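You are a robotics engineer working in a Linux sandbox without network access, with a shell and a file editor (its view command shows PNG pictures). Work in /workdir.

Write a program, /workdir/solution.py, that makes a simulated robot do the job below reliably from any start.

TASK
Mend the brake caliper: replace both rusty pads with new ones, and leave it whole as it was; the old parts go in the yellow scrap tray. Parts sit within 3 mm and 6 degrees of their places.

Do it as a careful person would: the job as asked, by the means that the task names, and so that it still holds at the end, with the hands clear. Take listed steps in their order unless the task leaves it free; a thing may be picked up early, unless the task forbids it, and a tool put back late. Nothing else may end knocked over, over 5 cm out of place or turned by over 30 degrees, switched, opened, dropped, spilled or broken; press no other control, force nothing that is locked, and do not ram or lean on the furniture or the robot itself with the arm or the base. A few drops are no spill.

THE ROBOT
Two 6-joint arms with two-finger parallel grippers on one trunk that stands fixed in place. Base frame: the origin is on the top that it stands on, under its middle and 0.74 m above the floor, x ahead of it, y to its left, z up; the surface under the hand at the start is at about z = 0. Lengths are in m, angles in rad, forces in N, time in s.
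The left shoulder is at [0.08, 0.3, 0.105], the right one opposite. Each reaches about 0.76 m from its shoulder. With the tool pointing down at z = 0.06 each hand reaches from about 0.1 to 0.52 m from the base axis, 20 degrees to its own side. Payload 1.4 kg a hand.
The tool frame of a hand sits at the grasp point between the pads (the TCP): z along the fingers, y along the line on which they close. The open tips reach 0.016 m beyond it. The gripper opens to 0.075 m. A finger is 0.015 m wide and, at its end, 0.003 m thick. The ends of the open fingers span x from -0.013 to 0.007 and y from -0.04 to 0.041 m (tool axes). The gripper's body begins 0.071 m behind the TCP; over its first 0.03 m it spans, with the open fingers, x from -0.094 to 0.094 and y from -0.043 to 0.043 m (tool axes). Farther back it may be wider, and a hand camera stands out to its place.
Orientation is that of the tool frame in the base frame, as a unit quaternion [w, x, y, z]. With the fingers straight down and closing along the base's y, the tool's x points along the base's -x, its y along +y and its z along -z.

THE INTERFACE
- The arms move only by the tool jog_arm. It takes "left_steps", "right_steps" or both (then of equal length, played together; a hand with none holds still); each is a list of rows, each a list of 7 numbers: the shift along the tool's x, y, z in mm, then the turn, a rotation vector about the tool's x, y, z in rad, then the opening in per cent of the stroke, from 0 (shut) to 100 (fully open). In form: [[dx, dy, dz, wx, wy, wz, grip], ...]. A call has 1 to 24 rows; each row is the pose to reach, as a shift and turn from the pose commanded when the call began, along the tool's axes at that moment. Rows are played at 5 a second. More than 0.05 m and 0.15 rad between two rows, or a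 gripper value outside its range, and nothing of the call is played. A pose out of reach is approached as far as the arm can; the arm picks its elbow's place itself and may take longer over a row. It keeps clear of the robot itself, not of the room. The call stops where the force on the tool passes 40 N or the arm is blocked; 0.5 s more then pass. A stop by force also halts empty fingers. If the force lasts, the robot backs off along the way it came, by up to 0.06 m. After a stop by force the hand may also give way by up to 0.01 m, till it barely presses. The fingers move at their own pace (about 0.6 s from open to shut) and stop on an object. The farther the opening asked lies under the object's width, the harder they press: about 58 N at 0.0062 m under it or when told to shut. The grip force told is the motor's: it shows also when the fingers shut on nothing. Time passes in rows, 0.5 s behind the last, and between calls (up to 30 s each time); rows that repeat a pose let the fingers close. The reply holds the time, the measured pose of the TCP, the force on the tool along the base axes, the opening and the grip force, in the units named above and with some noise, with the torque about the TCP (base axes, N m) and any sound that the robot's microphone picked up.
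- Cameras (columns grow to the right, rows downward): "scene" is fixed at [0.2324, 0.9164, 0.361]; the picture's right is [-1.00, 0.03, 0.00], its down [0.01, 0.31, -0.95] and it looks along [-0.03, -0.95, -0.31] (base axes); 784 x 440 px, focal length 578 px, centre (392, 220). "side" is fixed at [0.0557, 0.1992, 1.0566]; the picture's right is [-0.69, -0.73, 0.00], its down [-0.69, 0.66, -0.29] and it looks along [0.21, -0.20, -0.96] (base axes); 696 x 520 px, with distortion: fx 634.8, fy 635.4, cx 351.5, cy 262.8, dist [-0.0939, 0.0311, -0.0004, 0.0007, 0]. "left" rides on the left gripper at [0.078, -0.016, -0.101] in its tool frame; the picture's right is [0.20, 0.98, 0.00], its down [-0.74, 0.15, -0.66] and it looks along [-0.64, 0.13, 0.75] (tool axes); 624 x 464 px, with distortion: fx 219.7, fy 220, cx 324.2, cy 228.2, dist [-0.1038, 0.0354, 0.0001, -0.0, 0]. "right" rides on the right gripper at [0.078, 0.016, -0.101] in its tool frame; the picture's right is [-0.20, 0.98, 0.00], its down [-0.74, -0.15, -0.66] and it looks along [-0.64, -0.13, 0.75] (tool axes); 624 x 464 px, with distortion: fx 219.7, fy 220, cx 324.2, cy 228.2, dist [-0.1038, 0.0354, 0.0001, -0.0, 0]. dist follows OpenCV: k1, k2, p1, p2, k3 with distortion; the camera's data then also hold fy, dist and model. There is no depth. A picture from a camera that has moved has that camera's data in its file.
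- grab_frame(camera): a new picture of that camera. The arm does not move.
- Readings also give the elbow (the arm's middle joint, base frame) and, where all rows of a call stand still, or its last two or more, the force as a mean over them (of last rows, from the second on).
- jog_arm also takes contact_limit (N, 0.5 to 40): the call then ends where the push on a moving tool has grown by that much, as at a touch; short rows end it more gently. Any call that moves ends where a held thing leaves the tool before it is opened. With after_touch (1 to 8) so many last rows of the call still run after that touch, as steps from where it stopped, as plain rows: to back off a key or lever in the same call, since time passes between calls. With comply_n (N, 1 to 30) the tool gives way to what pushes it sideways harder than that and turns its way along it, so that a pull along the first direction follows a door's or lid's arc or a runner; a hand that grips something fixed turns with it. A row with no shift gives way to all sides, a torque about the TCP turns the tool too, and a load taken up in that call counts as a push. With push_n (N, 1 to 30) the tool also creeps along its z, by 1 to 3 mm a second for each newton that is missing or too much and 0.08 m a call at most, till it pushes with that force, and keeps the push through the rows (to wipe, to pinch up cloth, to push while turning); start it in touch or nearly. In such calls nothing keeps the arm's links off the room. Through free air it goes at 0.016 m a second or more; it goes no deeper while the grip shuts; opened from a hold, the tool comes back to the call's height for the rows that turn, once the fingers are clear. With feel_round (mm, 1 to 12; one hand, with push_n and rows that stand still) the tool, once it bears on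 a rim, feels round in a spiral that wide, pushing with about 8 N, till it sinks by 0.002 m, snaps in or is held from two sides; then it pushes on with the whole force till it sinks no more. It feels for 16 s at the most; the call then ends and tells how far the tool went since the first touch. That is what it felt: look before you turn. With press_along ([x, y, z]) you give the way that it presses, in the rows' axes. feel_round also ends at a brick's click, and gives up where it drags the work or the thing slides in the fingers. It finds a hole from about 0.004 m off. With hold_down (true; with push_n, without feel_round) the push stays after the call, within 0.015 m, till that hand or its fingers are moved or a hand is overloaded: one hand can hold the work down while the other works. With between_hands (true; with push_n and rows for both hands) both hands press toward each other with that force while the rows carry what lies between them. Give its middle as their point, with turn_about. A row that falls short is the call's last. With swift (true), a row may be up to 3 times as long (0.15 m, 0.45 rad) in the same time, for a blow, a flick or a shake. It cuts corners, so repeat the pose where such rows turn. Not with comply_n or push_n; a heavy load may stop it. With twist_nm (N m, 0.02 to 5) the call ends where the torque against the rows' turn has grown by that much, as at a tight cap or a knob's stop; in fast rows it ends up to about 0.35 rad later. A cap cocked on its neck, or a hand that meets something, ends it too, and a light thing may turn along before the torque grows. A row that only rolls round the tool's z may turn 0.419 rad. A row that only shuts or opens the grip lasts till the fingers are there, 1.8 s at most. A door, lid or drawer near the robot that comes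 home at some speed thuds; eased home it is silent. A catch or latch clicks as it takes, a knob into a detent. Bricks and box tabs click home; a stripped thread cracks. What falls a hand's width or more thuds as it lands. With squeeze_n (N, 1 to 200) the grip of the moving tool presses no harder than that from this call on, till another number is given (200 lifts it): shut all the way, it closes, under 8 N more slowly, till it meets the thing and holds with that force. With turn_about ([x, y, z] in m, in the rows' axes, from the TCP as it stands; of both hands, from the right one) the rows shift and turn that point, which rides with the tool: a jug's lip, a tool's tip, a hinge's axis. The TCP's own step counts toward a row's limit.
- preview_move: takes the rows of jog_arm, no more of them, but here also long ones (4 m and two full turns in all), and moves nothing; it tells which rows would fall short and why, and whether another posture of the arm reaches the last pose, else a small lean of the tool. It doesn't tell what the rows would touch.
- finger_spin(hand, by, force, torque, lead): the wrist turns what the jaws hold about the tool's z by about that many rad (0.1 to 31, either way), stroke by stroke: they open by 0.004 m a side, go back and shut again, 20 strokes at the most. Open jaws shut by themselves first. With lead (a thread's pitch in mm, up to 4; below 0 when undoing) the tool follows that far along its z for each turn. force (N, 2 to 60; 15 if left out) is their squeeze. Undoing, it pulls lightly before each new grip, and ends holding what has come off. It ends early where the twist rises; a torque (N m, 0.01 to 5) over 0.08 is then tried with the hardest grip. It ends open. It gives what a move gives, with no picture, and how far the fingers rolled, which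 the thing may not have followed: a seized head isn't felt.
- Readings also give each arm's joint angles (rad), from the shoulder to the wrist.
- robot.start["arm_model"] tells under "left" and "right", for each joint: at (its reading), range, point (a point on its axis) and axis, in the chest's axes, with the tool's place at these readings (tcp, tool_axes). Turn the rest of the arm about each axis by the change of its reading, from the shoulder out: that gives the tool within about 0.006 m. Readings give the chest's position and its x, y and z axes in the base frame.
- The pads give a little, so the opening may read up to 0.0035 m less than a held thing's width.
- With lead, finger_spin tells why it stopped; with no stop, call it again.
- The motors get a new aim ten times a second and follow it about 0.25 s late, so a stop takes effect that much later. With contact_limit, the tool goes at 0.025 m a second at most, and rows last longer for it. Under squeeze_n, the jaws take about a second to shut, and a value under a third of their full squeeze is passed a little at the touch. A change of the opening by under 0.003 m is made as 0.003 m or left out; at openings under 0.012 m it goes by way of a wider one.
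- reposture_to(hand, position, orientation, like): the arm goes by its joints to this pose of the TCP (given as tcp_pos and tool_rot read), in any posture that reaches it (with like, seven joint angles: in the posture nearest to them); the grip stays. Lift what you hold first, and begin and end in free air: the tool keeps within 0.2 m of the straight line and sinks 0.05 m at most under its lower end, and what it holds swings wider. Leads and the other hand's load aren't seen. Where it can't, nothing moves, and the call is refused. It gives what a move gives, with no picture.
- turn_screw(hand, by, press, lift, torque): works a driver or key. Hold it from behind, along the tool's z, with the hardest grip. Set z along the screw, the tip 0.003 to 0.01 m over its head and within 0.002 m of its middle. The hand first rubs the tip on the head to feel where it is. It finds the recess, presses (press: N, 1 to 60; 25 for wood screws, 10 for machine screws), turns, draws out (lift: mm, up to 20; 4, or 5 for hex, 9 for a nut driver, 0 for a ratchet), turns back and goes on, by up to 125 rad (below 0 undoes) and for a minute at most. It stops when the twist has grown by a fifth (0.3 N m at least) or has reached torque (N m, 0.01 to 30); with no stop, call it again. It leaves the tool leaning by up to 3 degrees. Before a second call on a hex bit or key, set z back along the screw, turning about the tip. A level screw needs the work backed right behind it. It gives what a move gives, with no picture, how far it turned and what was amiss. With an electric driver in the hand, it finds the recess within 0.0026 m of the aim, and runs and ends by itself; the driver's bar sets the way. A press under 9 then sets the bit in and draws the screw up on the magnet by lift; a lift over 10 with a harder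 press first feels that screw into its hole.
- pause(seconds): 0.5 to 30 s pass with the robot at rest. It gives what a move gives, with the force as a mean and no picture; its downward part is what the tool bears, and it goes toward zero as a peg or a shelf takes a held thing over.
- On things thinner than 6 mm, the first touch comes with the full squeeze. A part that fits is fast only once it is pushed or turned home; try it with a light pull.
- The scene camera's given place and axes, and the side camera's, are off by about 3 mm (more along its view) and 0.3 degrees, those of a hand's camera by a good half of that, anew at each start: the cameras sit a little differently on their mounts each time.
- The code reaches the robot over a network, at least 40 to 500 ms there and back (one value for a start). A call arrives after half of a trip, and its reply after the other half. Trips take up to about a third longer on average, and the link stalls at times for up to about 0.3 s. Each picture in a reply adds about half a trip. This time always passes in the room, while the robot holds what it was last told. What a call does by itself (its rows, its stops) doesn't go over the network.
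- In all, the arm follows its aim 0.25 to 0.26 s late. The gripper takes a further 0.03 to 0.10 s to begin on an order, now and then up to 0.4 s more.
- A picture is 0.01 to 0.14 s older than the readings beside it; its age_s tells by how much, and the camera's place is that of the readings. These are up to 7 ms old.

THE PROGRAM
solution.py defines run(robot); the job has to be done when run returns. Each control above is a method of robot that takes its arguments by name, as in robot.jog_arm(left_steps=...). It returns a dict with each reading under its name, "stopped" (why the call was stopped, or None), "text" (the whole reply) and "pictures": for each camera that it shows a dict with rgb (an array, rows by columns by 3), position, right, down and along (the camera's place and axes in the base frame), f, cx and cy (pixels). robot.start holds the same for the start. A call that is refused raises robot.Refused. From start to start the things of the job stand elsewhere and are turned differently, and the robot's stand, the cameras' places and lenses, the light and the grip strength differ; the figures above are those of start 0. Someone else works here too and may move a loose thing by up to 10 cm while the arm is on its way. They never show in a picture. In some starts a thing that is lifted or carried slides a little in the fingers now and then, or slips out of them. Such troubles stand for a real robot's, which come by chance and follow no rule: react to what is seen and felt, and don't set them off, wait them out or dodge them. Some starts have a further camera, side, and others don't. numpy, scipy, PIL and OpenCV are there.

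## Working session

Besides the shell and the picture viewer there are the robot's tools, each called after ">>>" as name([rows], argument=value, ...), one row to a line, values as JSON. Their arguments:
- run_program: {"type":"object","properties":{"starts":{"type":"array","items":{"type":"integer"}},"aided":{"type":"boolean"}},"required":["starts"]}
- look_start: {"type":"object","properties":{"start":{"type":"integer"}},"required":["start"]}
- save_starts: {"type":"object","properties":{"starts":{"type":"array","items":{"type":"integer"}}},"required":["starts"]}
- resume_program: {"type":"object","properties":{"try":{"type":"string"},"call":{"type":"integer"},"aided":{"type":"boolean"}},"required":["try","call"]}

Start 0 reads:
clock: 0.0
left_tcp_pos: [0.3988, 0.2977, 0.1253]
left_tool_rot: [0.003, 0.0, 1.0, -0.002]
left_force: [-0.2, -0.4, -1.3]
left_ft_torque: [0.01, 0.01, 0.01]
left_grip_width: 0.0751
left_grip_force: 0.2
left_joint angles: [0.005, 0.431, 0.0, 1.297, 1.408, 1.567, 0.005]
left_elbow: [0.19, 0.2989, 0.3448]
right_tcp_pos: [0.3983, -0.2978, 0.1309]
right_tool_rot: [0.0, 0.0, 1.0, 0.002]
right_force: [0.3, 0.0, 0.2]
right_ft_torque: [0.04, 0.02, 0.01]
right_grip_width: 0.0751
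right_grip_force: 0.1
right_joint angles: [0.003, 0.435, 0.0, 1.271, 1.436, 1.567, 0.003]
right_elbow: [0.1911, -0.2992, 0.344]
chest position: [-0.0002, 0.0, 0.1049]
chest axes: [[1.0, 0.0, 0.0], [0.0, 1.0, 0.0], [0.0, 0.0, 1.0]]
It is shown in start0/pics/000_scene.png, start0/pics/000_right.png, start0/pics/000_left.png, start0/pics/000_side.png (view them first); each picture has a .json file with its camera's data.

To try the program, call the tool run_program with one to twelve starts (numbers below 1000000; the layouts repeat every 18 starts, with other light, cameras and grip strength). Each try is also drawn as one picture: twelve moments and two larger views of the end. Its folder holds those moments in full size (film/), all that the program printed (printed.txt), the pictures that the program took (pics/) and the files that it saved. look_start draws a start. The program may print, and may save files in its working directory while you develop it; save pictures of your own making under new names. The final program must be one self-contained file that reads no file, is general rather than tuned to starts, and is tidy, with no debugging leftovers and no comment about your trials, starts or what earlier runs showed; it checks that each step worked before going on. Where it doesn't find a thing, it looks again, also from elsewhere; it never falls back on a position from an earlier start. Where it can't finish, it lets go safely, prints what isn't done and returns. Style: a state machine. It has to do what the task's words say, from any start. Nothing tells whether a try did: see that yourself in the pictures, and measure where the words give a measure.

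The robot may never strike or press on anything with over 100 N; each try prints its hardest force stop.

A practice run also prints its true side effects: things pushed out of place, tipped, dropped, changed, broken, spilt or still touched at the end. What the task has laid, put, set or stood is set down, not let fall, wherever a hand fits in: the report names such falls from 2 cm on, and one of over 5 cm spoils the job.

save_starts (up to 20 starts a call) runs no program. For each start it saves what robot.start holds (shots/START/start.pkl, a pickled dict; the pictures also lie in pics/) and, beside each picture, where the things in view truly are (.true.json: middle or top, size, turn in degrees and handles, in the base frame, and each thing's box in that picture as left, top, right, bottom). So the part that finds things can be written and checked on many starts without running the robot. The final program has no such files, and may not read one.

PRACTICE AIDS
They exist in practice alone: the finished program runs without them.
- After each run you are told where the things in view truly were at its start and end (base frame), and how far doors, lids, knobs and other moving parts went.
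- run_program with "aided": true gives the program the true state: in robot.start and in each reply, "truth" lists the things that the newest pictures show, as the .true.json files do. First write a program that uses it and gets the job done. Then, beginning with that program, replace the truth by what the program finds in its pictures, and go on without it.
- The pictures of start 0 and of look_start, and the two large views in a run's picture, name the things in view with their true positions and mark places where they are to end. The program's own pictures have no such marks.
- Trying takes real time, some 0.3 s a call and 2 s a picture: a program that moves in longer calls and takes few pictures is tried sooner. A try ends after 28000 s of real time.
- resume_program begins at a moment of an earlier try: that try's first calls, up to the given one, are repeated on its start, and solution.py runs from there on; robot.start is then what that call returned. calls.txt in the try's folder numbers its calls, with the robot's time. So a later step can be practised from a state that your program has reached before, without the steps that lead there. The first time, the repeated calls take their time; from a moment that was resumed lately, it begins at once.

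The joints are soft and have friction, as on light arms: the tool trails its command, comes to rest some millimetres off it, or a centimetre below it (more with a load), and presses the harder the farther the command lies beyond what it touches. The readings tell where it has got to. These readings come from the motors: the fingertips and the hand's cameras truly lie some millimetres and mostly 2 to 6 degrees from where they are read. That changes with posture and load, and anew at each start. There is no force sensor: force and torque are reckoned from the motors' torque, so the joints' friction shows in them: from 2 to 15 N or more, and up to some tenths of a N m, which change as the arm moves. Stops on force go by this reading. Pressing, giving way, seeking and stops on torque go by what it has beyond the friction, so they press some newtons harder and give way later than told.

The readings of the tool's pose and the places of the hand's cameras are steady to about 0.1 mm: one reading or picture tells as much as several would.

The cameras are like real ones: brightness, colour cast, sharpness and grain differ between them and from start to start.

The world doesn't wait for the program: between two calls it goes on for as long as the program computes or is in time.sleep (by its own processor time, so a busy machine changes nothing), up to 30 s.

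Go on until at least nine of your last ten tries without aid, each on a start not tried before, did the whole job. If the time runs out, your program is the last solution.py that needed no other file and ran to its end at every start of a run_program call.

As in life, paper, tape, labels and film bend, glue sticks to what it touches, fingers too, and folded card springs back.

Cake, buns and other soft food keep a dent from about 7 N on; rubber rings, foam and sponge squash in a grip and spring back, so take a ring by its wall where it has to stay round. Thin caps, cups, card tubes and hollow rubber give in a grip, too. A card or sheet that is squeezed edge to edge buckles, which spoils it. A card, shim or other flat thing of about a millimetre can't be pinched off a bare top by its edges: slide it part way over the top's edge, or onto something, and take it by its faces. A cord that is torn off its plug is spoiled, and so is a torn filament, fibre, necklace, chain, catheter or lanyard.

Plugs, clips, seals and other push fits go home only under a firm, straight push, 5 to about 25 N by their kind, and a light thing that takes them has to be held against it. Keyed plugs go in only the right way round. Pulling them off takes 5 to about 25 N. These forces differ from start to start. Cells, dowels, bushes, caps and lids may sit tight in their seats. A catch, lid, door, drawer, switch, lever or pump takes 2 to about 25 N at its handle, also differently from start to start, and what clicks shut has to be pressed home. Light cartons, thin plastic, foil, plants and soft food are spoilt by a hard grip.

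```bash
cd /workdir; ls -laR . | head -50; cat start0/pics/*.json; nproc; free -g; python3 -V; pip list 2>/dev/null
```

```text
.:
total 16
drwxr-xr-x  4 agent agent 4096 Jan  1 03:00 .
drwxr-xr-x 22 root  root  4096 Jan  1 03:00 ..
drwxr-xr-x  2 agent agent 4096 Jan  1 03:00 pics
drwxr-xr-x  3 agent agent 4096 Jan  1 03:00 start0

./pics:
total 8
drwxr-xr-x 2 agent agent 4096 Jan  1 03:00 .
drwxr-xr-x 4 agent agent 4096 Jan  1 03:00 ..

./start0:
total 12
drwxr-xr-x 3 agent agent 4096 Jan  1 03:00 .
drwxr-xr-x 4 agent agent 4096 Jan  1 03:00 ..
drwxr-xr-x 2 agent agent 4096 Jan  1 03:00 pics

./start0/pics:
total 1964
drwxr-xr-x 2 agent agent   4096 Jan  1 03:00 .
drwxr-xr-x 3 agent agent   4096 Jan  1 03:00 ..
-rw-r--r-- 1 agent agent    274 Jan  1  1970 000_left.json
-rw-r--r-- 1 agent agent 410702 Jan  1  1970 000_left.png
-rw-r--r-- 1 agent agent    276 Jan  1  1970 000_right.json
-rw-r--r-- 1 agent agent 405706 Jan  1  1970 000_right.png
-rw-r--r-- 1 agent agent    197 Jan  1  1970 000_scene.json
-rw-r--r-- 1 agent agent 593200 Jan  1  1970 000_scene.png
-rw-r--r-- 1 agent agent    274 Jan  1  1970 000_side.json
-rw-r--r-- 1 agent agent 565276 Jan  1  1970 000_side.png
{"position": [0.3197, 0.2817, 0.227], "right": [-0.2034, 0.9791, -0.0036], "down": [0.7356, 0.1553, 0.6593], "along": [0.6461, 0.1314, -0.7519], "f": 219.7, "cx": 324.2, "cy": 228.2, "fy": 220.0, "dist": [-0.1038, 0.0354, 0.0001, -0.0, 0], "model": "radial", "age_s": 0.041}{"position": [0.3204, -0.2824, 0.2324], "right": [0.2021, 0.9793, 0.0036], "down": [0.7392, -0.1549, 0.6555], "along": [0.6425, -0.1298, -0.7552], "f": 219.7, "cx": 324.2, "cy": 228.2, "fy": 220.0, "dist": [-0.1038, 0.0354, 0.0001, -0.0, 0], "model": "radial", "age_s": 0.039}{"position": [0.2324, 0.9164, 0.361], "right": [-0.9996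, 0.0275, 0.0], "down": [0.0085, 0.3096, -0.9508], "along": [-0.0261, -0.9505, -0.3097], "f": 578.2, "cx": 392.0, "cy": 220.0, "age_s": 0.041}{"position": [0.0557, 0.1992, 1.0566], "right": [-0.6864, -0.7272, 0.0], "down": [-0.695, 0.656, -0.2943], "along": [0.214, -0.202, -0.9557], "f": 634.8, "cx": 351.5, "cy": 262.8, "fy": 635.4, "dist": [-0.0939, 0.0311, -0.0004, 0.0007, 0], "model": "radial", "age_s": 0.077}2
               total        used        free      shared  buff/cache   available
Mem:               3           0           3           0           0           3
Swap:              0           0           0
Python 3.13.15
```

View /workdir/start0/pics/000_scene.png

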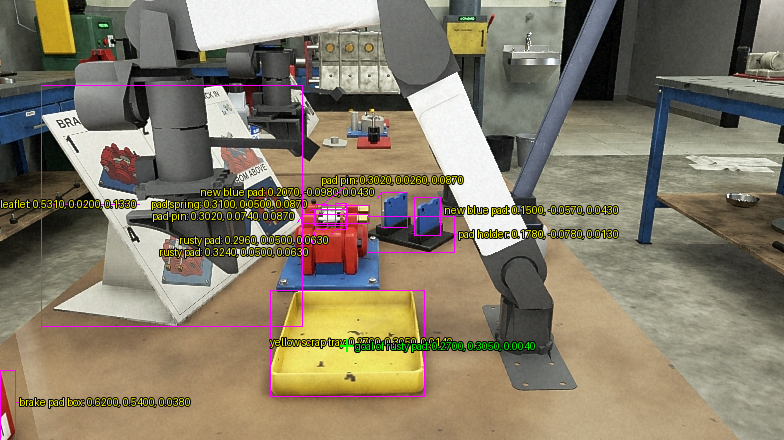

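View /workdir/start0/pics/000_right.png

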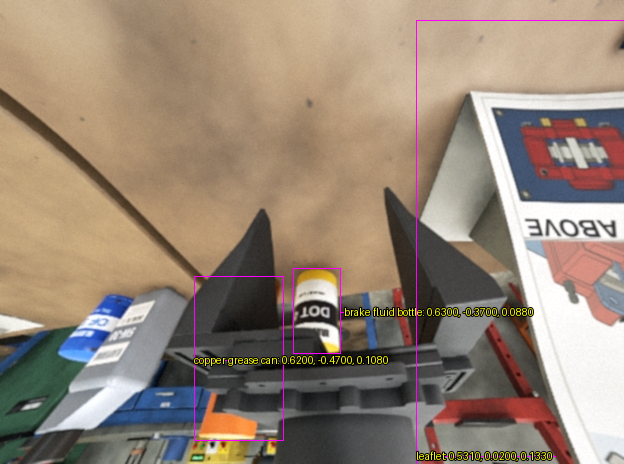

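View /workdir/start0/pics/000_left.png

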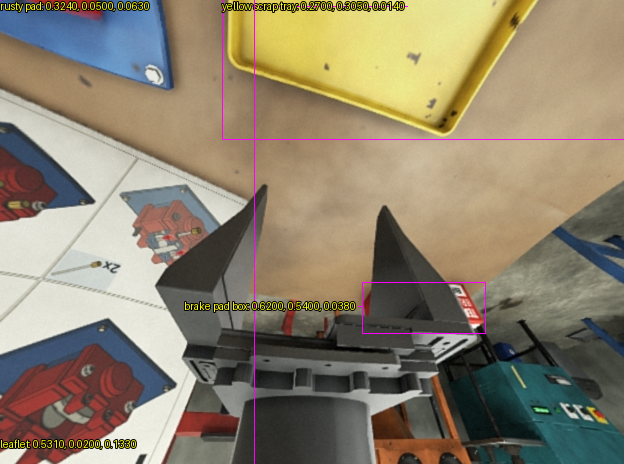

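View /workdir/start0/pics/000_side.png

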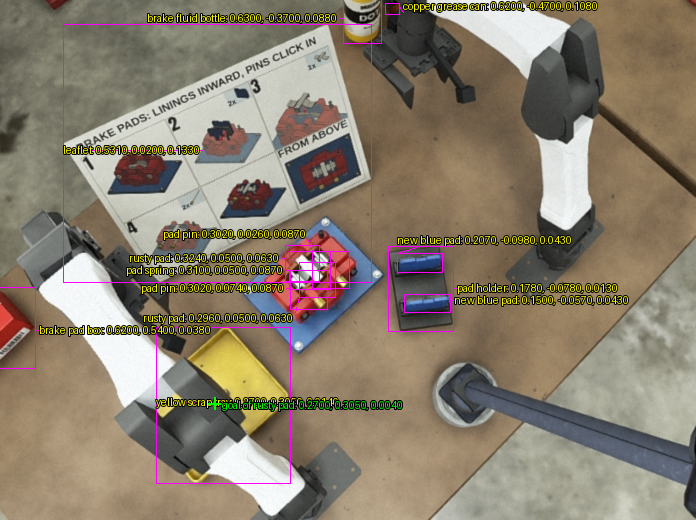

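>>> save_starts(starts=[0,1,2,3,4,5,6,7,8,9,10,11,12,13,14,15,16,17])

```text
shots/0: start.pkl, pics/000_scene.true.json, pics/000_right.true.json, pics/000_left.true.json, pics/000_side.true.json
shots/1: start.pkl, pics/000_scene.true.json, pics/000_right.true.json, pics/000_left.true.json, pics/000_side.true.json
shots/2: start.pkl, pics/000_scene.true.json, pics/000_right.true.json, pics/000_left.true.json, pics/000_side.true.json
shots/3: start.pkl, pics/000_scene.true.json, pics/000_right.true.json, pics/000_left.true.json, pics/000_side.true.json
shots/4: start.pkl, pics/000_scene.true.json, pics/000_right.true.json, pics/000_left.true.json, pics/000_side.true.json
shots/5: start.pkl, pics/000_scene.true.json, pics/000_right.true.json, pics/000_left.true.json, pics/000_side.true.json
shots/6: start.pkl, pics/000_scene.true.json, pics/000_right.true.json, pics/000_left.true.json, pics/000_side.true.json
shots/7: start.pkl, pics/000_scene.true.json, pics/000_right.true.json, pics/000_left.true.json, pics/000_side.true.json
shots/8: start.pkl, pics/000_scene.true.json, pics/000_right.true.json, pics/000_left.true.json, pics/000_side.true.json
shots/9: start.pkl, pics/000_scene.true.json, pics/000_right.true.json, pics/000_left.true.json, pics/000_side.true.json
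shots/10: start.pkl, pics/000_scene.true.json, pics/000_right.true.json, pics/000_left.true.json, pics/000_side.true.json
shots/11: start.pkl, pics/000_scene.true.json, pics/000_right.true.json, pics/000_left.true.json, pics/000_side.true.json
shots/12: start.pkl, pics/000_scene.true.json, pics/000_right.true.json, pics/000_left.true.json, pics/000_side.true.json
shots/13: start.pkl, pics/000_scene.true.json, pics/000_right.true.json, pics/000_left.true.json, pics/000_side.true.json
shots/14: start.pkl, pics/000_scene.true.json, pics/000_right.true.json, pics/000_left.true.json, pics/000_side.true.json
shots/15: start.pkl, pics/000_scene.true.json, pics/000_right.true.json, pics/000_left.true.json, pics/000_side.true.json
shots/16: start.pkl, pics/000_scene.true.json, pics/000_right.true.json, pics/000_left.true.json, pics/000_side.true.json
shots/17: start.pkl, pics/000_scene.true.json, pics/000_right.true.json, pics/000_left.true.json, pics/000_side.true.json
```

```bash
cd /workdir; ls shots/0 shots/0/pics; cat shots/0/pics/000_side.true.json; echo; python3 -c "
import pickle
d=pickle.load(open('shots/0/start.pkl','rb'))
for k,v in d.items():
    if k=='pictures':
        for c,p in v.items(): print(c,{a:(b if a!='rgb' else b.shape) for a,b in p.items()})
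    else: print(k,v)
"; python3 -c "import cv2,scipy,numpy;print(cv2.__version__,scipy.__version__,numpy.__version__)"; which gcc g++ cc; python3 -c "import numba"; python3 -c "import torch"; python3 -c "import matplotlib"
```

```text
shots/0:
pics
start.pkl

shots/0/pics:
000_left.json
000_left.png
000_left.true.json
000_right.json
000_right.png
000_right.true.json
000_scene.json
000_scene.png
000_scene.true.json
000_side.json
000_side.png
000_side.true.json
{"time_s": 0.0, "things": [{"name": "new blue pad", "centre": [0.15, -0.057, 0.043], "size": [0.068, 0.015, 0.066], "yaw": -126.0, "tilt": 0, "foot_top_z": [0.01, 0.076], "box": [404, 294, 450, 312]}, {"name": "new blue pad", "centre": [0.207, -0.098, 0.043], "size": [0.068, 0.015, 0.066], "yaw": -126.0, "tilt": 0, "foot_top_z": [0.01, 0.076], "box": [397, 253, 442, 272]}, {"name": "pad spring", "centre": [0.31, 0.05, 0.087], "size": [0.072, 0.05, 0.013], "yaw": -90.0, "tilt": 0, "foot_top_z": [0.081, 0.094], "box": [289, 251, 330, 289]}, {"name": "pad pin", "centre": [0.302, 0.074, 0.087], "size": [0.015, 0.015, 0.103], "yaw": -90.0, "tilt": 90, "foot_top_z": [0.08, 0.095], "box": [290, 270, 327, 309]}, {"name": "pad pin", "centre": [0.302, 0.026, 0.087], "size": [0.015, 0.015, 0.103], "yaw": -90.0, "tilt": 90, "foot_top_z": [0.08, 0.095], "box": [312, 251, 349, 288]}, {"name": "rusty pad", "centre": [0.296, 0.05, 0.063], "size": [0.068, 0.015, 0.066], "yaw": -90.0, "tilt": 0, "foot_top_z": [0.03, 0.096], "box": [299, 262, 335, 297]}, {"name": "rusty pad", "centre": [0.324, 0.05, 0.063], "size": [0.068, 0.015, 0.066], "yaw": 90.0, "tilt": 0, "foot_top_z": [0.03, 0.096], "box": [285, 245, 319, 281]}, {"name": "scrap", "top": [0.27, 0.305, 0.004], "size": [0.194, 0.154], "yaw": -90.0}, {"name": "yellow scrap tray",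 "centre": [0.27, 0.305, 0.014], "size": [0.2, 0.16, 0.028], "yaw": -90.0, "tilt": 0, "foot_top_z": [0.0, 0.028], "box": [156, 327, 290, 483]}, {"name": "brake fluid bottle", "centre": [0.63, -0.37, 0.088], "size": [0.068, 0.068, 0.175], "yaw": -90.0, "tilt": 0, "foot_top_z": [0.0, 0.175], "box": [343, -8, 381, 43]}, {"name": "copper grease can", "centre": [0.62, -0.47, 0.108], "size": [0.065, 0.065, 0.215], "yaw": -105.0, "tilt": 0, "foot_top_z": [0.0, 0.215], "box": [385, 3, 399, 14]}, {"name": "leaflet", "centre": [0.531, 0.02, 0.133], "size": [0.42, 0.193, 0.265], "yaw": -105.0, "tilt": 0, "foot_top_z": [0.0, 0.265], "box": [63, 24, 371, 282]}, {"name": "pad holder", "centre": [0.178, -0.078, 0.013], "size": [0.09, 0.14, 0.026], "yaw": -126.0, "tilt": 0, "foot_top_z": [0.0, 0.026], "box": [388, 246, 453, 331]}, {"name": "brake pad box", "centre": [0.62, 0.54, 0.038], "size": [0.17, 0.09, 0.075], "yaw": -86.0, "tilt": 0, "foot_top_z": [0.0, 0.075], "box": [-7, 287, 35, 368]}]}
stopped None
text clock: 0.0
left_tcp_pos: [0.3988, 0.2977, 0.1253]
left_tool_rot: [0.003, 0.0, 1.0, -0.002]
left_force: [-0.2, -0.4, -1.3]
left_ft_torque: [0.01, 0.01, 0.01]
left_grip_width: 0.0751
left_grip_force: 0.2
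left_joint angles: [0.005, 0.431, 0.0, 1.297, 1.408, 1.567, 0.005]
left_elbow: [0.19, 0.2989, 0.3448]
right_tcp_pos: [0.3983, -0.2978, 0.1309]
right_tool_rot: [0.0, 0.0, 1.0, 0.002]
right_force: [0.3, 0.0, 0.2]
right_ft_torque: [0.04, 0.02, 0.01]
right_grip_width: 0.0751
right_grip_force: 0.1
right_joint angles: [0.003, 0.435, 0.0, 1.271, 1.436, 1.567, 0.003]
right_elbow: [0.1911, -0.2992, 0.344]
chest position: [-0.0002, 0.0, 0.1049]
chest axes: [[1.0, 0.0, 0.0], [0.0, 1.0, 0.0], [0.0, 0.0, 1.0]]
clock 0.0
left_tcp_pos [0.3988, 0.2977, 0.1253]
left_tool_rot [0.003, 0.0, 1.0, -0.002]
left_force [-0.2, -0.4, -1.3]
left_ft_torque [0.01, 0.01, 0.01]
left_grip_width 0.0751
left_grip_force 0.2
left_joint angles [0.005, 0.431, 0.0, 1.297, 1.408, 1.567, 0.005]
left_elbow [0.19, 0.2989, 0.3448]
right_tcp_pos [0.3983, -0.2978, 0.1309]
right_tool_rot [0.0, 0.0, 1.0, 0.002]
right_force [0.3, 0.0, 0.2]
right_ft_torque [0.04, 0.02, 0.01]
right_grip_width 0.0751
right_grip_force 0.1
right_joint angles [0.003, 0.435, 0.0, 1.271, 1.436, 1.567, 0.003]
right_elbow [0.1911, -0.2992, 0.344]
chest position [-0.0002, 0.0, 0.1049]
chest axes [[1.0, 0.0, 0.0], [0.0, 1.0, 0.0], [0.0, 0.0, 1.0]]
scene {'position': array([0.2324, 0.9164, 0.361 ]), 'right': array([-0.9996,  0.0275,  0.    ]), 'down': array([ 0.0085,  0.3096, -0.9508]), 'along': array([-0.0261, -0.9505, -0.3097]), 'f': 578.2, 'cx': 392.0, 'cy': 220.0, 'age_s': 0.041, 'rgb': (440, 784, 3)}
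right {'position': array([ 0.3204, -0.2824,  0.2324]), 'right': array([0.2021, 0.9793, 0.0036]), 'down': array([ 0.7392, -0.1549,  0.6555]), 'along': array([ 0.6425, -0.1298, -0.7552]), 'f': 219.7, 'cx': 324.2, 'cy': 228.2, 'fy': 220.0, 'dist': array([-1.038e-01,  3.540e-02,  1.000e-04, -0.000e+00,  0.000e+00]), 'model': 'radial', 'age_s': 0.039, 'rgb': (464, 624, 3)}
left {'position': array([0.3197, 0.2817, 0.227 ]), 'right': array([-0.2034,  0.9791, -0.0036]), 'down': array([0.7356, 0.1553, 0.6593]), 'along': array([ 0.6461,  0.1314, -0.7519]), 'f': 219.7, 'cx': 324.2, 'cy': 228.2, 'fy': 220.0, 'dist': array([-1.038e-01,  3.540e-02,  1.000e-04, -0.000e+00,  0.000e+00]), 'model': 'radial', 'age_s': 0.041, 'rgb': (464, 624, 3)}
side {'position': array([0.0557, 0.1992, 1.0566]), 'right': array([-0.6864, -0.7272,  0.    ]), 'down': array([-0.695 ,  0.656 , -0.2943]), 'along': array([ 0.214 , -0.202 , -0.9557]), 'f': 634.8, 'cx': 351.5, 'cy': 262.8, 'fy': 635.4, 'dist': array([-0.0939,  0.0311, -0.0004,  0.0007,  0.    ]), 'model': 'radial', 'age_s': 0.077, 'rgb': (520, 696, 3)}
arm_model {'left': {'at': [0.00489, 0.4311, 0.0, 1.29608, 1.409, 1.56765, 0.00524], 'range': [[-2.58309, 3.01942], [-1.53589, 2.05949], [0.0, 0.0], [0.03491, 3.05433], [-1.53589, 1.53589], [0.03491, 3.10669], [-2.05949, 2.05949]], 'point': [[0.06, 0.3, -0.0409], [0.08, 0.2999, 0.0], [0.08, 0.2999, 0.0], [0.1903, 0.2993, 0.2399], [0.4417, 0.2981, 0.261], [0.4816, 0.298, 0.1872], [0.4423, 0.298, 0.1517]], 'axis': [[0.0, 0.0, -1.0], [0.0048, 1.0, 0.0], [0.0, 0.0, 0.0], [0.0048, 1.0, 0.0], [0.0048, 1.0, 0.0], [1.0, -0.0048, 0.0055], [-0.0055, 0.0032, 1.0]], 'slides': [False, False, False, False, False, False, False], 'tcp': [0.399, 0.2976, 0.0205], 'tool_axes': [[-1.0, -0.0004, -0.0055], [-0.0004, 1.0,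 -0.0032], [0.0055, -0.0032, -1.0]]}, 'right': {'at': [0.00436, 0.43476, 0.0, 1.2699, 1.43641, 1.56783, 0.00367], 'range': [[-2.58309, 3.01942], [-1.53589, 2.05949], [0.0, 0.0], [0.03491, 3.05433], [-1.53589, 1.53589], [0.03491, 3.10669], [-2.05949, 2.05949]], 'point': [[0.06, -0.3, -0.0409], [0.08, -0.2999, 0.0], [0.08, -0.2999, 0.0], [0.1912, -0.2994, 0.2395], [0.442, -0.2983, 0.2663], [0.4815, -0.2982, 0.1923], [0.4421, -0.2982, 0.157]], 'axis': [[0.0, 0.0, 1.0], [-0.0043, 1.0, 0.0], [0.0, 0.0, 0.0], [-0.0043, 1.0, 0.0], [-0.0043, 1.0, 0.0], [-1.0, -0.0043, -0.0006], [0.0006, 0.003, -1.0]], 'slides': [False, False, False, False, False, False, False], 'tcp': [0.3981, -0.2979, 0.0259], 'tool_axes': [[-1.0, -0.0007, -0.0006], [-0.0007, 1.0, 0.003], [0.0006, 0.003, -1.0]]}}
4.12.0 1.16.1 2.3.5which: no gcc in (/usr/local/sbin:/usr/local/bin:/usr/sbin:/usr/bin:/sbin:/bin)
which: no g++ in (/usr/local/sbin:/usr/local/bin:/usr/sbin:/usr/bin:/sbin:/bin)
which: no cc in (/usr/local/sbin:/usr/local/bin:/usr/sbin:/usr/bin:/sbin:/bin)
Traceback (most recent call last):
  File "<string>", line 1, in <module>
    import numba
ModuleNotFoundError: No module named 'numba'
Traceback (most recent call last):
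  File "<string>", line 1, in <module>
    import torch
ModuleNotFoundError: No module named 'torch'
Traceback (most recent call last):
  File "<string>", line 1, in <module>
    import matplotlib
ModuleNotFoundError: No module named 'matplotlib'
```

```bash
cd /workdir; cat > dump.py <<'E'
import json,glob,pickle
for s in range(18):
    th={}
    for f in glob.glob(f'shots/{s}/pics/*.true.json'):
        for t in json.load(open(f))['things']:
            th[(t['name'],tuple(t.get('centre',t.get('top'))))]=t
    d=pickle.load(open(f'shots/{s}/start.pkl','rb'))
    print('==',s,list(d['pictures']),d['left_tcp_pos'],d['right_tcp_pos'],d['chest position'], 'scene',d['pictures']['scene']['position'], 'side',d['pictures'].get('side',{}).get('position'))
    for k,t in sorted(th.items()):
        if t['name'] in('scrap',):continue
        print('   ',t['name'],t.get('centre'),t['size'],t['yaw'],t.get('tilt'))
E
python3 dump.py
```

```text
== 0 ['scene', 'right', 'left', 'side'] [0.3988, 0.2977, 0.1253] [0.3983, -0.2978, 0.1309] [-0.0002, 0.0, 0.1049] scene [0.2324 0.9164 0.361 ] side [0.0557 0.1992 1.0566]
    brake fluid bottle [0.63, -0.37, 0.088] [0.068, 0.068, 0.175] -90.0 0
    brake pad box [0.62, 0.54, 0.038] [0.17, 0.09, 0.075] -86.0 0
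    copper grease can [0.62, -0.47, 0.108] [0.065, 0.065, 0.215] -105.0 0
    leaflet [0.531, 0.02, 0.133] [0.42, 0.193, 0.265] -105.0 0
    new blue pad [0.15, -0.057, 0.043] [0.068, 0.015, 0.066] -126.0 0
    new blue pad [0.207, -0.098, 0.043] [0.068, 0.015, 0.066] -126.0 0
    pad holder [0.178, -0.078, 0.013] [0.09, 0.14, 0.026] -126.0 0
    pad pin [0.302, 0.026, 0.087] [0.015, 0.015, 0.103] -90.0 90
    pad pin [0.302, 0.074, 0.087] [0.015, 0.015, 0.103] -90.0 90
    pad spring [0.31, 0.05, 0.087] [0.072, 0.05, 0.013] -90.0 0
    rusty pad [0.296, 0.05, 0.063] [0.068, 0.015, 0.066] -90.0 0
    rusty pad [0.324, 0.05, 0.063] [0.068, 0.015, 0.066] 90.0 0
    yellow scrap tray [0.27, 0.305, 0.014] [0.2, 0.16, 0.028] -90.0 0
== 1 ['scene', 'right', 'left', 'side'] [0.3973, 0.2977, 0.1374] [0.3978, -0.2977, 0.1296] [0.0001, 0.0, 0.1049] scene [-0.9664 -0.9513  0.7819] side [0.215  0.3056 1.4428]
    brake fluid bottle [0.68, -0.32, 0.088] [0.068, 0.068, 0.175] -90.0 0
    brake pad box [0.67, 0.59, 0.038] [0.17, 0.09, 0.075] -86.0 0
    copper grease can [0.67, -0.42, 0.108] [0.065, 0.065, 0.215] -105.0 0
    engine oil bottle [0.67, -0.65, 0.112] [0.1, 0.06, 0.224] -82.0 0
    leaflet [0.55, 0.222, 0.133] [0.42, 0.193, 0.265] -92.0 0
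    new blue pad [0.206, -0.105, 0.043] [0.068, 0.015, 0.066] -90.0 0
    new blue pad [0.276, -0.105, 0.043] [0.068, 0.015, 0.066] -90.0 0
    pad holder [0.241, -0.105, 0.013] [0.09, 0.14, 0.026] -90.0 0
    pad pin [0.352, 0.076, 0.087] [0.015, 0.015, 0.103] -90.0 90
    pad pin [0.352, 0.124, 0.087] [0.015, 0.015, 0.103] -90.0 90
    pad spring [0.36, 0.1, 0.087] [0.072, 0.05, 0.013] -90.0 0
    rusty pad [0.346, 0.1, 0.063] [0.068, 0.015, 0.066] -90.0 0
    rusty pad [0.374, 0.1, 0.063] [0.068, 0.015, 0.066] 90.0 0
    yellow scrap tray [0.32, 0.355, 0.014] [0.2, 0.16, 0.028] -90.0 0
== 2 ['scene', 'right', 'left', 'side'] [0.3973, 0.2981, 0.1175] [0.3995, -0.2978, 0.1307] [-0.0, -0.0, 0.105] scene [ 0.0472 -0.7619  0.385 ] side [1.1510e-01 7.0000e-04 1.0029e+00]
    brake fluid bottle [0.68, -0.47, 0.088] [0.068, 0.068, 0.175] -90.0 0
    brake pad box [0.67, 0.44, 0.038] [0.17, 0.09, 0.075] -86.0 0
    copper grease can [0.67, -0.57, 0.108] [0.065, 0.065, 0.215] -105.0 0
    leaflet [0.595, 0.104, 0.133] [0.42, 0.193, 0.265] -86.0 0
    new blue pad [0.358, -0.265, 0.043] [0.068, 0.015, 0.066] -84.0 0
    new blue pad [0.428, -0.258, 0.043] [0.068, 0.015, 0.066] -84.0 0
    pad holder [0.393, -0.261, 0.013] [0.09, 0.14, 0.026] -84.0 0
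    pad pin [0.352, -0.074, 0.087] [0.015, 0.015, 0.103] -90.0 90
    pad pin [0.352, -0.026, 0.087] [0.015, 0.015, 0.103] -90.0 90
    pad spring [0.36, -0.05, 0.087] [0.072, 0.05, 0.013] -90.0 0
    rusty pad [0.346, -0.05, 0.063] [0.068, 0.015, 0.066] -90.0 0
    rusty pad [0.374, -0.05, 0.063] [0.068, 0.015, 0.066] 90.0 0
    yellow scrap tray [0.32, 0.205, 0.014] [0.2, 0.16, 0.028] -90.0 0
== 3 ['scene', 'right', 'left', 'side'] [0.3989, 0.298, 0.1312] [0.3979, -0.2982, 0.1308] [-0.0001, -0.0001, 0.105] scene [ 0.1993 -0.8475  0.3792] side [-0.0279  0.0502  0.9973]
    brake fluid bottle [0.63, -0.47, 0.088] [0.068, 0.068, 0.175] -90.0 0
    brake pad box [0.62, 0.44, 0.038] [0.17, 0.09, 0.075] -86.0 0
    copper grease can [0.62, -0.57, 0.108] [0.065, 0.065, 0.215] -105.0 0
    leaflet [0.528, 0.017, 0.133] [0.42, 0.193, 0.265] -96.0 0
    new blue pad [0.33, -0.314, 0.043] [0.068, 0.015, 0.066] -79.0 0
    new blue pad [0.399, -0.3, 0.043] [0.068, 0.015, 0.066] -79.0 0
    pad holder [0.365, -0.307, 0.013] [0.09, 0.14, 0.026] -79.0 0
    pad pin [0.302, -0.074, 0.087] [0.015, 0.015, 0.103] -90.0 90
    pad pin [0.302, -0.026, 0.087] [0.015, 0.015, 0.103] -90.0 90
    pad spring [0.31, -0.05, 0.087] [0.072, 0.05, 0.013] -90.0 0
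    rusty pad [0.296, -0.05, 0.063] [0.068, 0.015, 0.066] -90.0 0
    rusty pad [0.324, -0.05, 0.063] [0.068, 0.015, 0.066] 90.0 0
    yellow scrap tray [0.27, 0.205, 0.014] [0.2, 0.16, 0.028] -90.0 0
== 4 ['scene', 'right', 'left', 'side'] [0.3071, 0.2979, 0.1312] [0.398, -0.2982, 0.1309] [-0.0, -0.0001, 0.105] scene [ 0.2    -0.7721  0.4525] side [-0.2431 -0.7435  1.0154]
    brake fluid bottle [0.58, -0.32, 0.088] [0.068, 0.068, 0.175] -90.0 0
    brake pad box [0.57, 0.59, 0.038] [0.17, 0.09, 0.075] -86.0 0
    copper grease can [0.57, -0.42, 0.108] [0.065, 0.065, 0.215] -105.0 0
    engine oil bottle [0.57, -0.65, 0.112] [0.1, 0.06, 0.224] -82.0 0
    leaflet [0.464, 0.237, 0.133] [0.42, 0.193, 0.265] -83.0 0
    new blue pad [0.301, -0.082, 0.043] [0.068, 0.015, 0.066] -88.0 0
    new blue pad [0.371, -0.08, 0.043] [0.068, 0.015, 0.066] -88.0 0
    pad holder [0.336, -0.081, 0.013] [0.09, 0.14, 0.026] -88.0 0
    pad pin [0.252, 0.076, 0.087] [0.015, 0.015, 0.103] -90.0 90
    pad pin [0.252, 0.124, 0.087] [0.015, 0.015, 0.103] -90.0 90
    pad spring [0.26, 0.1, 0.087] [0.072, 0.05, 0.013] -90.0 0
    rusty pad [0.246, 0.1, 0.063] [0.068, 0.015, 0.066] -90.0 0
    rusty pad [0.274, 0.1, 0.063] [0.068, 0.015, 0.066] 90.0 0
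    yellow scrap tray [0.22, 0.355, 0.014] [0.2, 0.16, 0.028] -90.0 0
== 5 ['scene', 'right', 'left', 'side'] [0.3965, 0.2975, 0.1321] [0.3987, -0.2983, 0.1307] [0.0001, 0.0, 0.1049] scene [0.2963 1.2564 0.5727] side [-0.0095  0.0149  1.0333]
    brake fluid bottle [0.68, -0.32, 0.088] [0.068, 0.068, 0.175] -90.0 0
    brake pad box [0.67, 0.59, 0.038] [0.17, 0.09, 0.075] -86.0 0
    copper grease can [0.67, -0.42, 0.108] [0.065, 0.065, 0.215] -105.0 0
    engine oil bottle [0.67, -0.65, 0.112] [0.1, 0.06, 0.224] -82.0 0
    leaflet [0.572, 0.16, 0.133] [0.42, 0.193, 0.265] -73.0 0
    new blue pad [0.293, -0.136, 0.043] [0.068, 0.015, 0.066] -93.0 0
    new blue pad [0.363, -0.14, 0.043] [0.068, 0.015, 0.066] -93.0 0
    pad holder [0.328, -0.138, 0.013] [0.09, 0.14, 0.026] -93.0 0
    pad pin [0.352, 0.076, 0.087] [0.015, 0.015, 0.103] -90.0 90
    pad pin [0.352, 0.124, 0.087] [0.015, 0.015, 0.103] -90.0 90
    pad spring [0.36, 0.1, 0.087] [0.072, 0.05, 0.013] -90.0 0
    rusty pad [0.346, 0.1, 0.063] [0.068, 0.015, 0.066] -90.0 0
    rusty pad [0.374, 0.1, 0.063] [0.068, 0.015, 0.066] 90.0 0
    yellow scrap tray [0.32, 0.355, 0.014] [0.2, 0.16, 0.028] -90.0 0
== 6 ['scene', 'right', 'left', 'side'] [0.399, 0.2981, 0.1248] [0.3982, -0.2979, 0.1308] [-0.0001, 0.0, 0.1051] scene [-0.3102  1.1276  0.5287] side [-0.0563  0.2562  1.386 ]
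    brake fluid bottle [0.68, -0.32, 0.088] [0.068, 0.068, 0.175] -90.0 0
    brake pad box [0.67, 0.59, 0.038] [0.17, 0.09, 0.075] -86.0 0
    copper grease can [0.67, -0.42, 0.108] [0.065, 0.065, 0.215] -105.0 0
    engine oil bottle [0.67, -0.65, 0.112] [0.1, 0.06, 0.224] -82.0 0
    leaflet [0.631, 0.219, 0.133] [0.42, 0.193, 0.265] -89.0 0
    new blue pad [0.25, -0.17, 0.043] [0.068, 0.015, 0.066] -66.0 0
    new blue pad [0.314, -0.141, 0.043] [0.068, 0.015, 0.066] -66.0 0
    pad holder [0.282, -0.156, 0.013] [0.09, 0.14, 0.026] -66.0 0
    pad pin [0.352, 0.076, 0.087] [0.015, 0.015, 0.103] -90.0 90
    pad pin [0.352, 0.124, 0.087] [0.015, 0.015, 0.103] -90.0 90
    pad spring [0.36, 0.1, 0.087] [0.072, 0.05, 0.013] -90.0 0
    rusty pad [0.346, 0.1, 0.063] [0.068, 0.015, 0.066] -90.0 0
    rusty pad [0.374, 0.1, 0.063] [0.068, 0.015, 0.066] 90.0 0
    yellow scrap tray [0.32, 0.355, 0.014] [0.2, 0.16, 0.028] -90.0 0
== 7 ['scene', 'right', 'left', 'side'] [0.4, 0.2978, 0.1154] [0.3988, -0.298, 0.1308] [0.0001, -0.0001, 0.1047] scene [-0.342  -0.5756  0.5126] side [0.36  0.298 1.098]
    brake fluid bottle [0.68, -0.27, 0.088] [0.068, 0.068, 0.175] -90.0 0
    brake pad box [0.67, 0.64, 0.038] [0.17, 0.09, 0.075] -86.0 0
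    copper grease can [0.67, -0.37, 0.108] [0.065, 0.065, 0.215] -105.0 0
    engine oil bottle [0.67, -0.6, 0.112] [0.1, 0.06, 0.224] -82.0 0
    leaflet [0.608, 0.173, 0.133] [0.42, 0.193, 0.265] -90.0 0
    new blue pad [0.17, -0.083, 0.043] [0.068, 0.015, 0.066] -50.0 0
    new blue pad [0.224, -0.039, 0.043] [0.068, 0.015, 0.066] -50.0 0
    pad holder [0.197, -0.061, 0.013] [0.09, 0.14, 0.026] -50.0 0
    pad pin [0.352, 0.126, 0.087] [0.015, 0.015, 0.103] -90.0 90
    pad pin [0.352, 0.174, 0.087] [0.015, 0.015, 0.103] -90.0 90
    pad spring [0.36, 0.15, 0.087] [0.072, 0.05, 0.013] -90.0 0
    rusty pad [0.346, 0.15, 0.063] [0.068, 0.015, 0.066] -90.0 0
    rusty pad [0.374, 0.15, 0.063] [0.068, 0.015, 0.066] 90.0 0
    yellow scrap tray [0.32, 0.405, 0.014] [0.2, 0.16, 0.028] -90.0 0
== 8 ['scene', 'right', 'left', 'side'] [0.3063, 0.2977, 0.1414] [0.3988, -0.298, 0.1308] [0.0001, -0.0, 0.105] scene [-0.4149 -0.5961  0.4717] side [-0.0949 -0.0494  1.0725]
    brake fluid bottle [0.58, -0.32, 0.088] [0.068, 0.068, 0.175] -90.0 0
    brake pad box [0.57, 0.59, 0.038] [0.17, 0.09, 0.075] -86.0 0
    copper grease can [0.57, -0.42, 0.108] [0.065, 0.065, 0.215] -105.0 0
    engine oil bottle [0.57, -0.65, 0.112] [0.1, 0.06, 0.224] -82.0 0
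    leaflet [0.471, 0.099, 0.133] [0.42, 0.193, 0.265] -88.0 0
    new blue pad [0.125, -0.088, 0.043] [0.068, 0.015, 0.066] -108.0 0
    new blue pad [0.192, -0.11, 0.043] [0.068, 0.015, 0.066] -108.0 0
    pad holder [0.159, -0.099, 0.013] [0.09, 0.14, 0.026] -108.0 0
    pad pin [0.252, 0.076, 0.087] [0.015, 0.015, 0.103] -90.0 90
    pad pin [0.252, 0.124, 0.087] [0.015, 0.015, 0.103] -90.0 90
    pad spring [0.26, 0.1, 0.087] [0.072, 0.05, 0.013] -90.0 0
    rusty pad [0.246, 0.1, 0.063] [0.068, 0.015, 0.066] -90.0 0
    rusty pad [0.274, 0.1, 0.063] [0.068, 0.015, 0.066] 90.0 0
    yellow scrap tray [0.22, 0.355, 0.014] [0.2, 0.16, 0.028] -90.0 0
== 9 ['scene', 'right', 'left', 'side'] [0.3989, 0.2975, 0.1312] [0.3983, -0.2979, 0.1309] [0.0001, -0.0001, 0.1049] scene [-0.5927 -0.7338  0.69  ] side [-0.1899 -0.1412  1.3357]
    brake fluid bottle [0.58, -0.37, 0.088] [0.068, 0.068, 0.175] -90.0 0
    brake pad box [0.57, 0.54, 0.038] [0.17, 0.09, 0.075] -86.0 0
    copper grease can [0.57, -0.47, 0.108] [0.065, 0.065, 0.215] -105.0 0
    engine oil bottle [0.57, -0.7, 0.112] [0.1, 0.06, 0.224] -82.0 0
    leaflet [0.484, 0.13, 0.133] [0.42, 0.193, 0.265] -95.0 0
    new blue pad [0.316, -0.225, 0.043] [0.068, 0.015, 0.066] -60.0 0
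    new blue pad [0.377, -0.191, 0.043] [0.068, 0.015, 0.066] -60.0 0
    pad holder [0.346, -0.208, 0.013] [0.09, 0.14, 0.026] -60.0 0
    pad pin [0.252, 0.026, 0.087] [0.015, 0.015, 0.103] -90.0 90
    pad pin [0.252, 0.074, 0.087] [0.015, 0.015, 0.103] -90.0 90
    pad spring [0.26, 0.05, 0.087] [0.072, 0.05, 0.013] -90.0 0
    rusty pad [0.246, 0.05, 0.063] [0.068, 0.015, 0.066] -90.0 0
    rusty pad [0.274, 0.05, 0.063] [0.068, 0.015, 0.066] 90.0 0
    yellow scrap tray [0.22, 0.305, 0.014] [0.2, 0.16, 0.028] -90.0 0
== 10 ['scene', 'right', 'left', 'side'] [0.3058, 0.2979, 0.1447] [0.399, -0.2976, 0.1308] [0.0002, 0.0001, 0.1051] scene [-0.3367 -0.623   0.5448] side [-0.088   0.0275  1.083 ]
    brake fluid bottle [0.58, -0.32, 0.088] [0.068, 0.068, 0.175] -90.0 0
    brake pad box [0.57, 0.59, 0.038] [0.17, 0.09, 0.075] -86.0 0
    copper grease can [0.57, -0.42, 0.108] [0.065, 0.065, 0.215] -105.0 0
    engine oil bottle [0.57, -0.65, 0.112] [0.1, 0.06, 0.224] -82.0 0
    leaflet [0.466, 0.25, 0.133] [0.42, 0.193, 0.265] -78.0 0
    new blue pad [0.117, -0.037, 0.043] [0.068, 0.015, 0.066] -119.0 0
    new blue pad [0.178, -0.071, 0.043] [0.068, 0.015, 0.066] -119.0 0
    pad holder [0.147, -0.054, 0.013] [0.09, 0.14, 0.026] -119.0 0
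    pad pin [0.252, 0.076, 0.087] [0.015, 0.015, 0.103] -90.0 90
    pad pin [0.252, 0.124, 0.087] [0.015, 0.015, 0.103] -90.0 90
    pad spring [0.26, 0.1, 0.087] [0.072, 0.05, 0.013] -90.0 0
    rusty pad [0.246, 0.1, 0.063] [0.068, 0.015, 0.066] -90.0 0
    rusty pad [0.274, 0.1, 0.063] [0.068, 0.015, 0.066] 90.0 0
    yellow scrap tray [0.22, 0.355, 0.014] [0.2, 0.16, 0.028] -90.0 0
== 11 ['scene', 'right', 'left', 'side'] [0.3984, 0.298, 0.1331] [0.3974, -0.2983, 0.1317] [-0.0001, 0.0001, 0.1049] scene [-0.3817 -0.5279  0.4831] side [-0.2339 -0.0021  1.3401]
    brake fluid bottle [0.63, -0.37, 0.088] [0.068, 0.068, 0.175] -90.0 0
    brake pad box [0.62, 0.54, 0.038] [0.17, 0.09, 0.075] -86.0 0
    copper grease can [0.62, -0.47, 0.108] [0.065, 0.065, 0.215] -105.0 0
    leaflet [0.545, 0.166, 0.133] [0.42, 0.193, 0.265] -96.0 0
    new blue pad [0.202, -0.158, 0.043] [0.068, 0.015, 0.066] -52.0 0
    new blue pad [0.258, -0.115, 0.043] [0.068, 0.015, 0.066] -52.0 0
    pad holder [0.23, -0.136, 0.013] [0.09, 0.14, 0.026] -52.0 0
    pad pin [0.302, 0.026, 0.087] [0.015, 0.015, 0.103] -90.0 90
    pad pin [0.302, 0.074, 0.087] [0.015, 0.015, 0.103] -90.0 90
    pad spring [0.31, 0.05, 0.087] [0.072, 0.05, 0.013] -90.0 0
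    rusty pad [0.296, 0.05, 0.063] [0.068, 0.015, 0.066] -90.0 0
    rusty pad [0.324, 0.05, 0.063] [0.068, 0.015, 0.066] 90.0 0
    yellow scrap tray [0.27, 0.305, 0.014] [0.2, 0.16, 0.028] -90.0 0
== 12 ['scene', 'right', 'left', 'side'] [0.3989, 0.2976, 0.1215] [0.398, -0.2979, 0.131] [-0.0001, -0.0, 0.1051] scene [-0.0032  1.1958  0.5017] side [0.0555 0.0241 1.0363]
    brake fluid bottle [0.63, -0.37, 0.088] [0.068, 0.068, 0.175] -90.0 0
    brake pad box [0.62, 0.54, 0.038] [0.17, 0.09, 0.075] -86.0 0
    copper grease can [0.62, -0.47, 0.108] [0.065, 0.065, 0.215] -105.0 0
    leaflet [0.574, 0.051, 0.133] [0.42, 0.193, 0.265] -92.0 0
    new blue pad [0.296, -0.149, 0.043] [0.068, 0.015, 0.066] -90.0 0
    new blue pad [0.366, -0.149, 0.043] [0.068, 0.015, 0.066] -90.0 0
    pad holder [0.331, -0.149, 0.013] [0.09, 0.14, 0.026] -90.0 0
    pad pin [0.302, 0.026, 0.087] [0.015, 0.015, 0.103] -90.0 90
    pad pin [0.302, 0.074, 0.087] [0.015, 0.015, 0.103] -90.0 90
    pad spring [0.31, 0.05, 0.087] [0.072, 0.05, 0.013] -90.0 0
    rusty pad [0.296, 0.05, 0.063] [0.068, 0.015, 0.066] -90.0 0
    rusty pad [0.324, 0.05, 0.063] [0.068, 0.015, 0.066] 90.0 0
    yellow scrap tray [0.27, 0.305, 0.014] [0.2, 0.16, 0.028] -90.0 0
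== 13 ['scene', 'right', 'left', 'side'] [0.398, 0.2977, 0.1338] [0.3993, -0.2982, 0.1303] [0.0001, -0.0, 0.1051] scene [-0.3873 -0.5262  0.5305] side [-0.0283 -0.1962  1.0358]
    brake fluid bottle [0.68, -0.32, 0.088] [0.068, 0.068, 0.175] -90.0 0
    brake pad box [0.67, 0.59, 0.038] [0.17, 0.09, 0.075] -86.0 0
    copper grease can [0.67, -0.42, 0.108] [0.065, 0.065, 0.215] -105.0 0
    engine oil bottle [0.67, -0.65, 0.112] [0.1, 0.06, 0.224] -82.0 0
    leaflet [0.572, 0.194, 0.133] [0.42, 0.193, 0.265] -96.0 0
    new blue pad [0.185, -0.102, 0.043] [0.068, 0.015, 0.066] -67.0 0
    new blue pad [0.249, -0.075, 0.043] [0.068, 0.015, 0.066] -67.0 0
    pad holder [0.217, -0.089, 0.013] [0.09, 0.14, 0.026] -67.0 0
    pad pin [0.352, 0.076, 0.087] [0.015, 0.015, 0.103] -90.0 90
    pad pin [0.352, 0.124, 0.087] [0.015, 0.015, 0.103] -90.0 90
    pad spring [0.36, 0.1, 0.087] [0.072, 0.05, 0.013] -90.0 0
    rusty pad [0.346, 0.1, 0.063] [0.068, 0.015, 0.066] -90.0 0
    rusty pad [0.374, 0.1, 0.063] [0.068, 0.015, 0.066] 90.0 0
    yellow scrap tray [0.32, 0.355, 0.014] [0.2, 0.16, 0.028] -90.0 0
== 14 ['scene', 'right', 'left', 'side'] [0.3995, 0.2977, 0.1166] [0.3997, -0.2977, 0.1305] [-0.0001, -0.0001, 0.1051] scene [-0.4808 -0.866   0.4768] side [ 0.0214 -0.1797  0.9991]
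    brake fluid bottle [0.68, -0.37, 0.088] [0.068, 0.068, 0.175] -90.0 0
    brake pad box [0.67, 0.54, 0.038] [0.17, 0.09, 0.075] -86.0 0
    copper grease can [0.67, -0.47, 0.108] [0.065, 0.065, 0.215] -105.0 0
    leaflet [0.579, 0.148, 0.133] [0.42, 0.193, 0.265] -89.0 0
    new blue pad [0.313, -0.182, 0.043] [0.068, 0.015, 0.066] -80.0 0
    new blue pad [0.382, -0.169, 0.043] [0.068, 0.015, 0.066] -80.0 0
    pad holder [0.348, -0.175, 0.013] [0.09, 0.14, 0.026] -80.0 0
    pad pin [0.352, 0.026, 0.087] [0.015, 0.015, 0.103] -90.0 90
    pad pin [0.352, 0.074, 0.087] [0.015, 0.015, 0.103] -90.0 90
    pad spring [0.36, 0.05, 0.087] [0.072, 0.05, 0.013] -90.0 0
    rusty pad [0.346, 0.05, 0.063] [0.068, 0.015, 0.066] -90.0 0
    rusty pad [0.374, 0.05, 0.063] [0.068, 0.015, 0.066] 90.0 0
    yellow scrap tray [0.32, 0.305, 0.014] [0.2, 0.16, 0.028] -90.0 0
== 15 ['scene', 'right', 'left', 'side'] [0.3986, 0.2977, 0.1217] [0.397, -0.2982, 0.1314] [0.0002, -0.0, 0.105] scene [ 0.1254 -1.1291  0.4575] side [0.0363 0.0559 1.0851]
    brake fluid bottle [0.68, -0.27, 0.088] [0.068, 0.068, 0.175] -90.0 0
    brake pad box [0.67, 0.64, 0.038] [0.17, 0.09, 0.075] -86.0 0
    copper grease can [0.67, -0.37, 0.108] [0.065, 0.065, 0.215] -105.0 0
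    engine oil bottle [0.67, -0.6, 0.112] [0.1, 0.06, 0.224] -82.0 0
    leaflet [0.559, 0.136, 0.133] [0.42, 0.193, 0.265] -78.0 0
    new blue pad [0.28, -0.091, 0.043] [0.068, 0.015, 0.066] -115.0 0
    new blue pad [0.344, -0.121, 0.043] [0.068, 0.015, 0.066] -115.0 0
    pad holder [0.312, -0.106, 0.013] [0.09, 0.14, 0.026] -115.0 0
    pad pin [0.352, 0.126, 0.087] [0.015, 0.015, 0.103] -90.0 90
    pad pin [0.352, 0.174, 0.087] [0.015, 0.015, 0.103] -90.0 90
    pad spring [0.36, 0.15, 0.087] [0.072, 0.05, 0.013] -90.0 0
    rusty pad [0.346, 0.15, 0.063] [0.068, 0.015, 0.066] -90.0 0
    rusty pad [0.374, 0.15, 0.063] [0.068, 0.015, 0.066] 90.0 0
    yellow scrap tray [0.32, 0.405, 0.014] [0.2, 0.16, 0.028] -90.0 0
== 16 ['scene', 'right', 'left', 'side'] [0.3995, 0.2978, 0.1166] [0.3973, -0.2985, 0.1306] [0.0002, -0.0001, 0.105] scene [ 0.1155 -0.77    0.3735] side [-0.0577  0.073   1.4062]
    brake fluid bottle [0.68, -0.27, 0.088] [0.068, 0.068, 0.175] -90.0 0
    brake pad box [0.67, 0.64, 0.038] [0.17, 0.09, 0.075] -86.0 0
    copper grease can [0.67, -0.37, 0.108] [0.065, 0.065, 0.215] -105.0 0
    engine oil bottle [0.67, -0.6, 0.112] [0.1, 0.06, 0.224] -82.0 0
    leaflet [0.581, 0.305, 0.133] [0.42, 0.193, 0.265] -83.0 0
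    new blue pad [0.351, -0.086, 0.043] [0.068, 0.015, 0.066] -78.0 0
    new blue pad [0.419, -0.071, 0.043] [0.068, 0.015, 0.066] -78.0 0
    pad holder [0.385, -0.078, 0.013] [0.09, 0.14, 0.026] -78.0 0
    pad pin [0.352, 0.126, 0.087] [0.015, 0.015, 0.103] -90.0 90
    pad pin [0.352, 0.174, 0.087] [0.015, 0.015, 0.103] -90.0 90
    pad spring [0.36, 0.15, 0.087] [0.072, 0.05, 0.013] -90.0 0
    rusty pad [0.346, 0.15, 0.063] [0.068, 0.015, 0.066] -90.0 0
    rusty pad [0.374, 0.15, 0.063] [0.068, 0.015, 0.066] 90.0 0
    yellow scrap tray [0.32, 0.405, 0.014] [0.2, 0.16, 0.028] -90.0 0
== 17 ['scene', 'right', 'left', 'side'] [0.3989, 0.2976, 0.1288] [0.4, -0.2979, 0.1302] [-0.0, 0.0, 0.1049] scene [0.107  1.1922 0.4052] side [ 0.1965 -0.0406  1.0363]
    brake fluid bottle [0.63, -0.42, 0.088] [0.068, 0.068, 0.175] -90.0 0
    brake pad box [0.62, 0.49, 0.038] [0.17, 0.09, 0.075] -86.0 0
    copper grease can [0.62, -0.52, 0.108] [0.065, 0.065, 0.215] -105.0 0
    leaflet [0.549, 0.014, 0.133] [0.42, 0.193, 0.265] -100.0 0
    new blue pad [0.268, -0.216, 0.043] [0.068, 0.015, 0.066] -64.0 0
    new blue pad [0.332, -0.186, 0.043] [0.068, 0.015, 0.066] -64.0 0
    pad holder [0.3, -0.201, 0.013] [0.09, 0.14, 0.026] -64.0 0
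    pad pin [0.302, -0.024, 0.087] [0.015, 0.015, 0.103] -90.0 90
    pad pin [0.302, 0.024, 0.087] [0.015, 0.015, 0.103] -90.0 90
    pad spring [0.31, 0.0, 0.087] [0.072, 0.05, 0.013] -90.0 0
    rusty pad [0.296, 0.0, 0.063] [0.068, 0.015, 0.066] -90.0 0
    rusty pad [0.324, 0.0, 0.063] [0.068, 0.015, 0.066] 90.0 0
    yellow scrap tray [0.27, 0.255, 0.014] [0.2, 0.16, 0.028] -90.0 0
```

```bash
cd /workdir; mkdir -p v; python3 -c "
import cv2,numpy as np
for cam in ['scene','side']:
  for part in range(2):
    ims=[cv2.imread(f'shots/{s}/pics/000_{cam}.png') for s in range(part*9,part*9+9)]
    ims=[cv2.resize(i,(660,int(660*(440/784 if cam=='scene' else 520/696)))) for i in ims]
    cv2.imwrite(f'v/{cam}{part}.png',np.vstack([np.hstack(ims[i*3:i*3+3]) for i in range(3)]))
"
```

```text
(no output)
```

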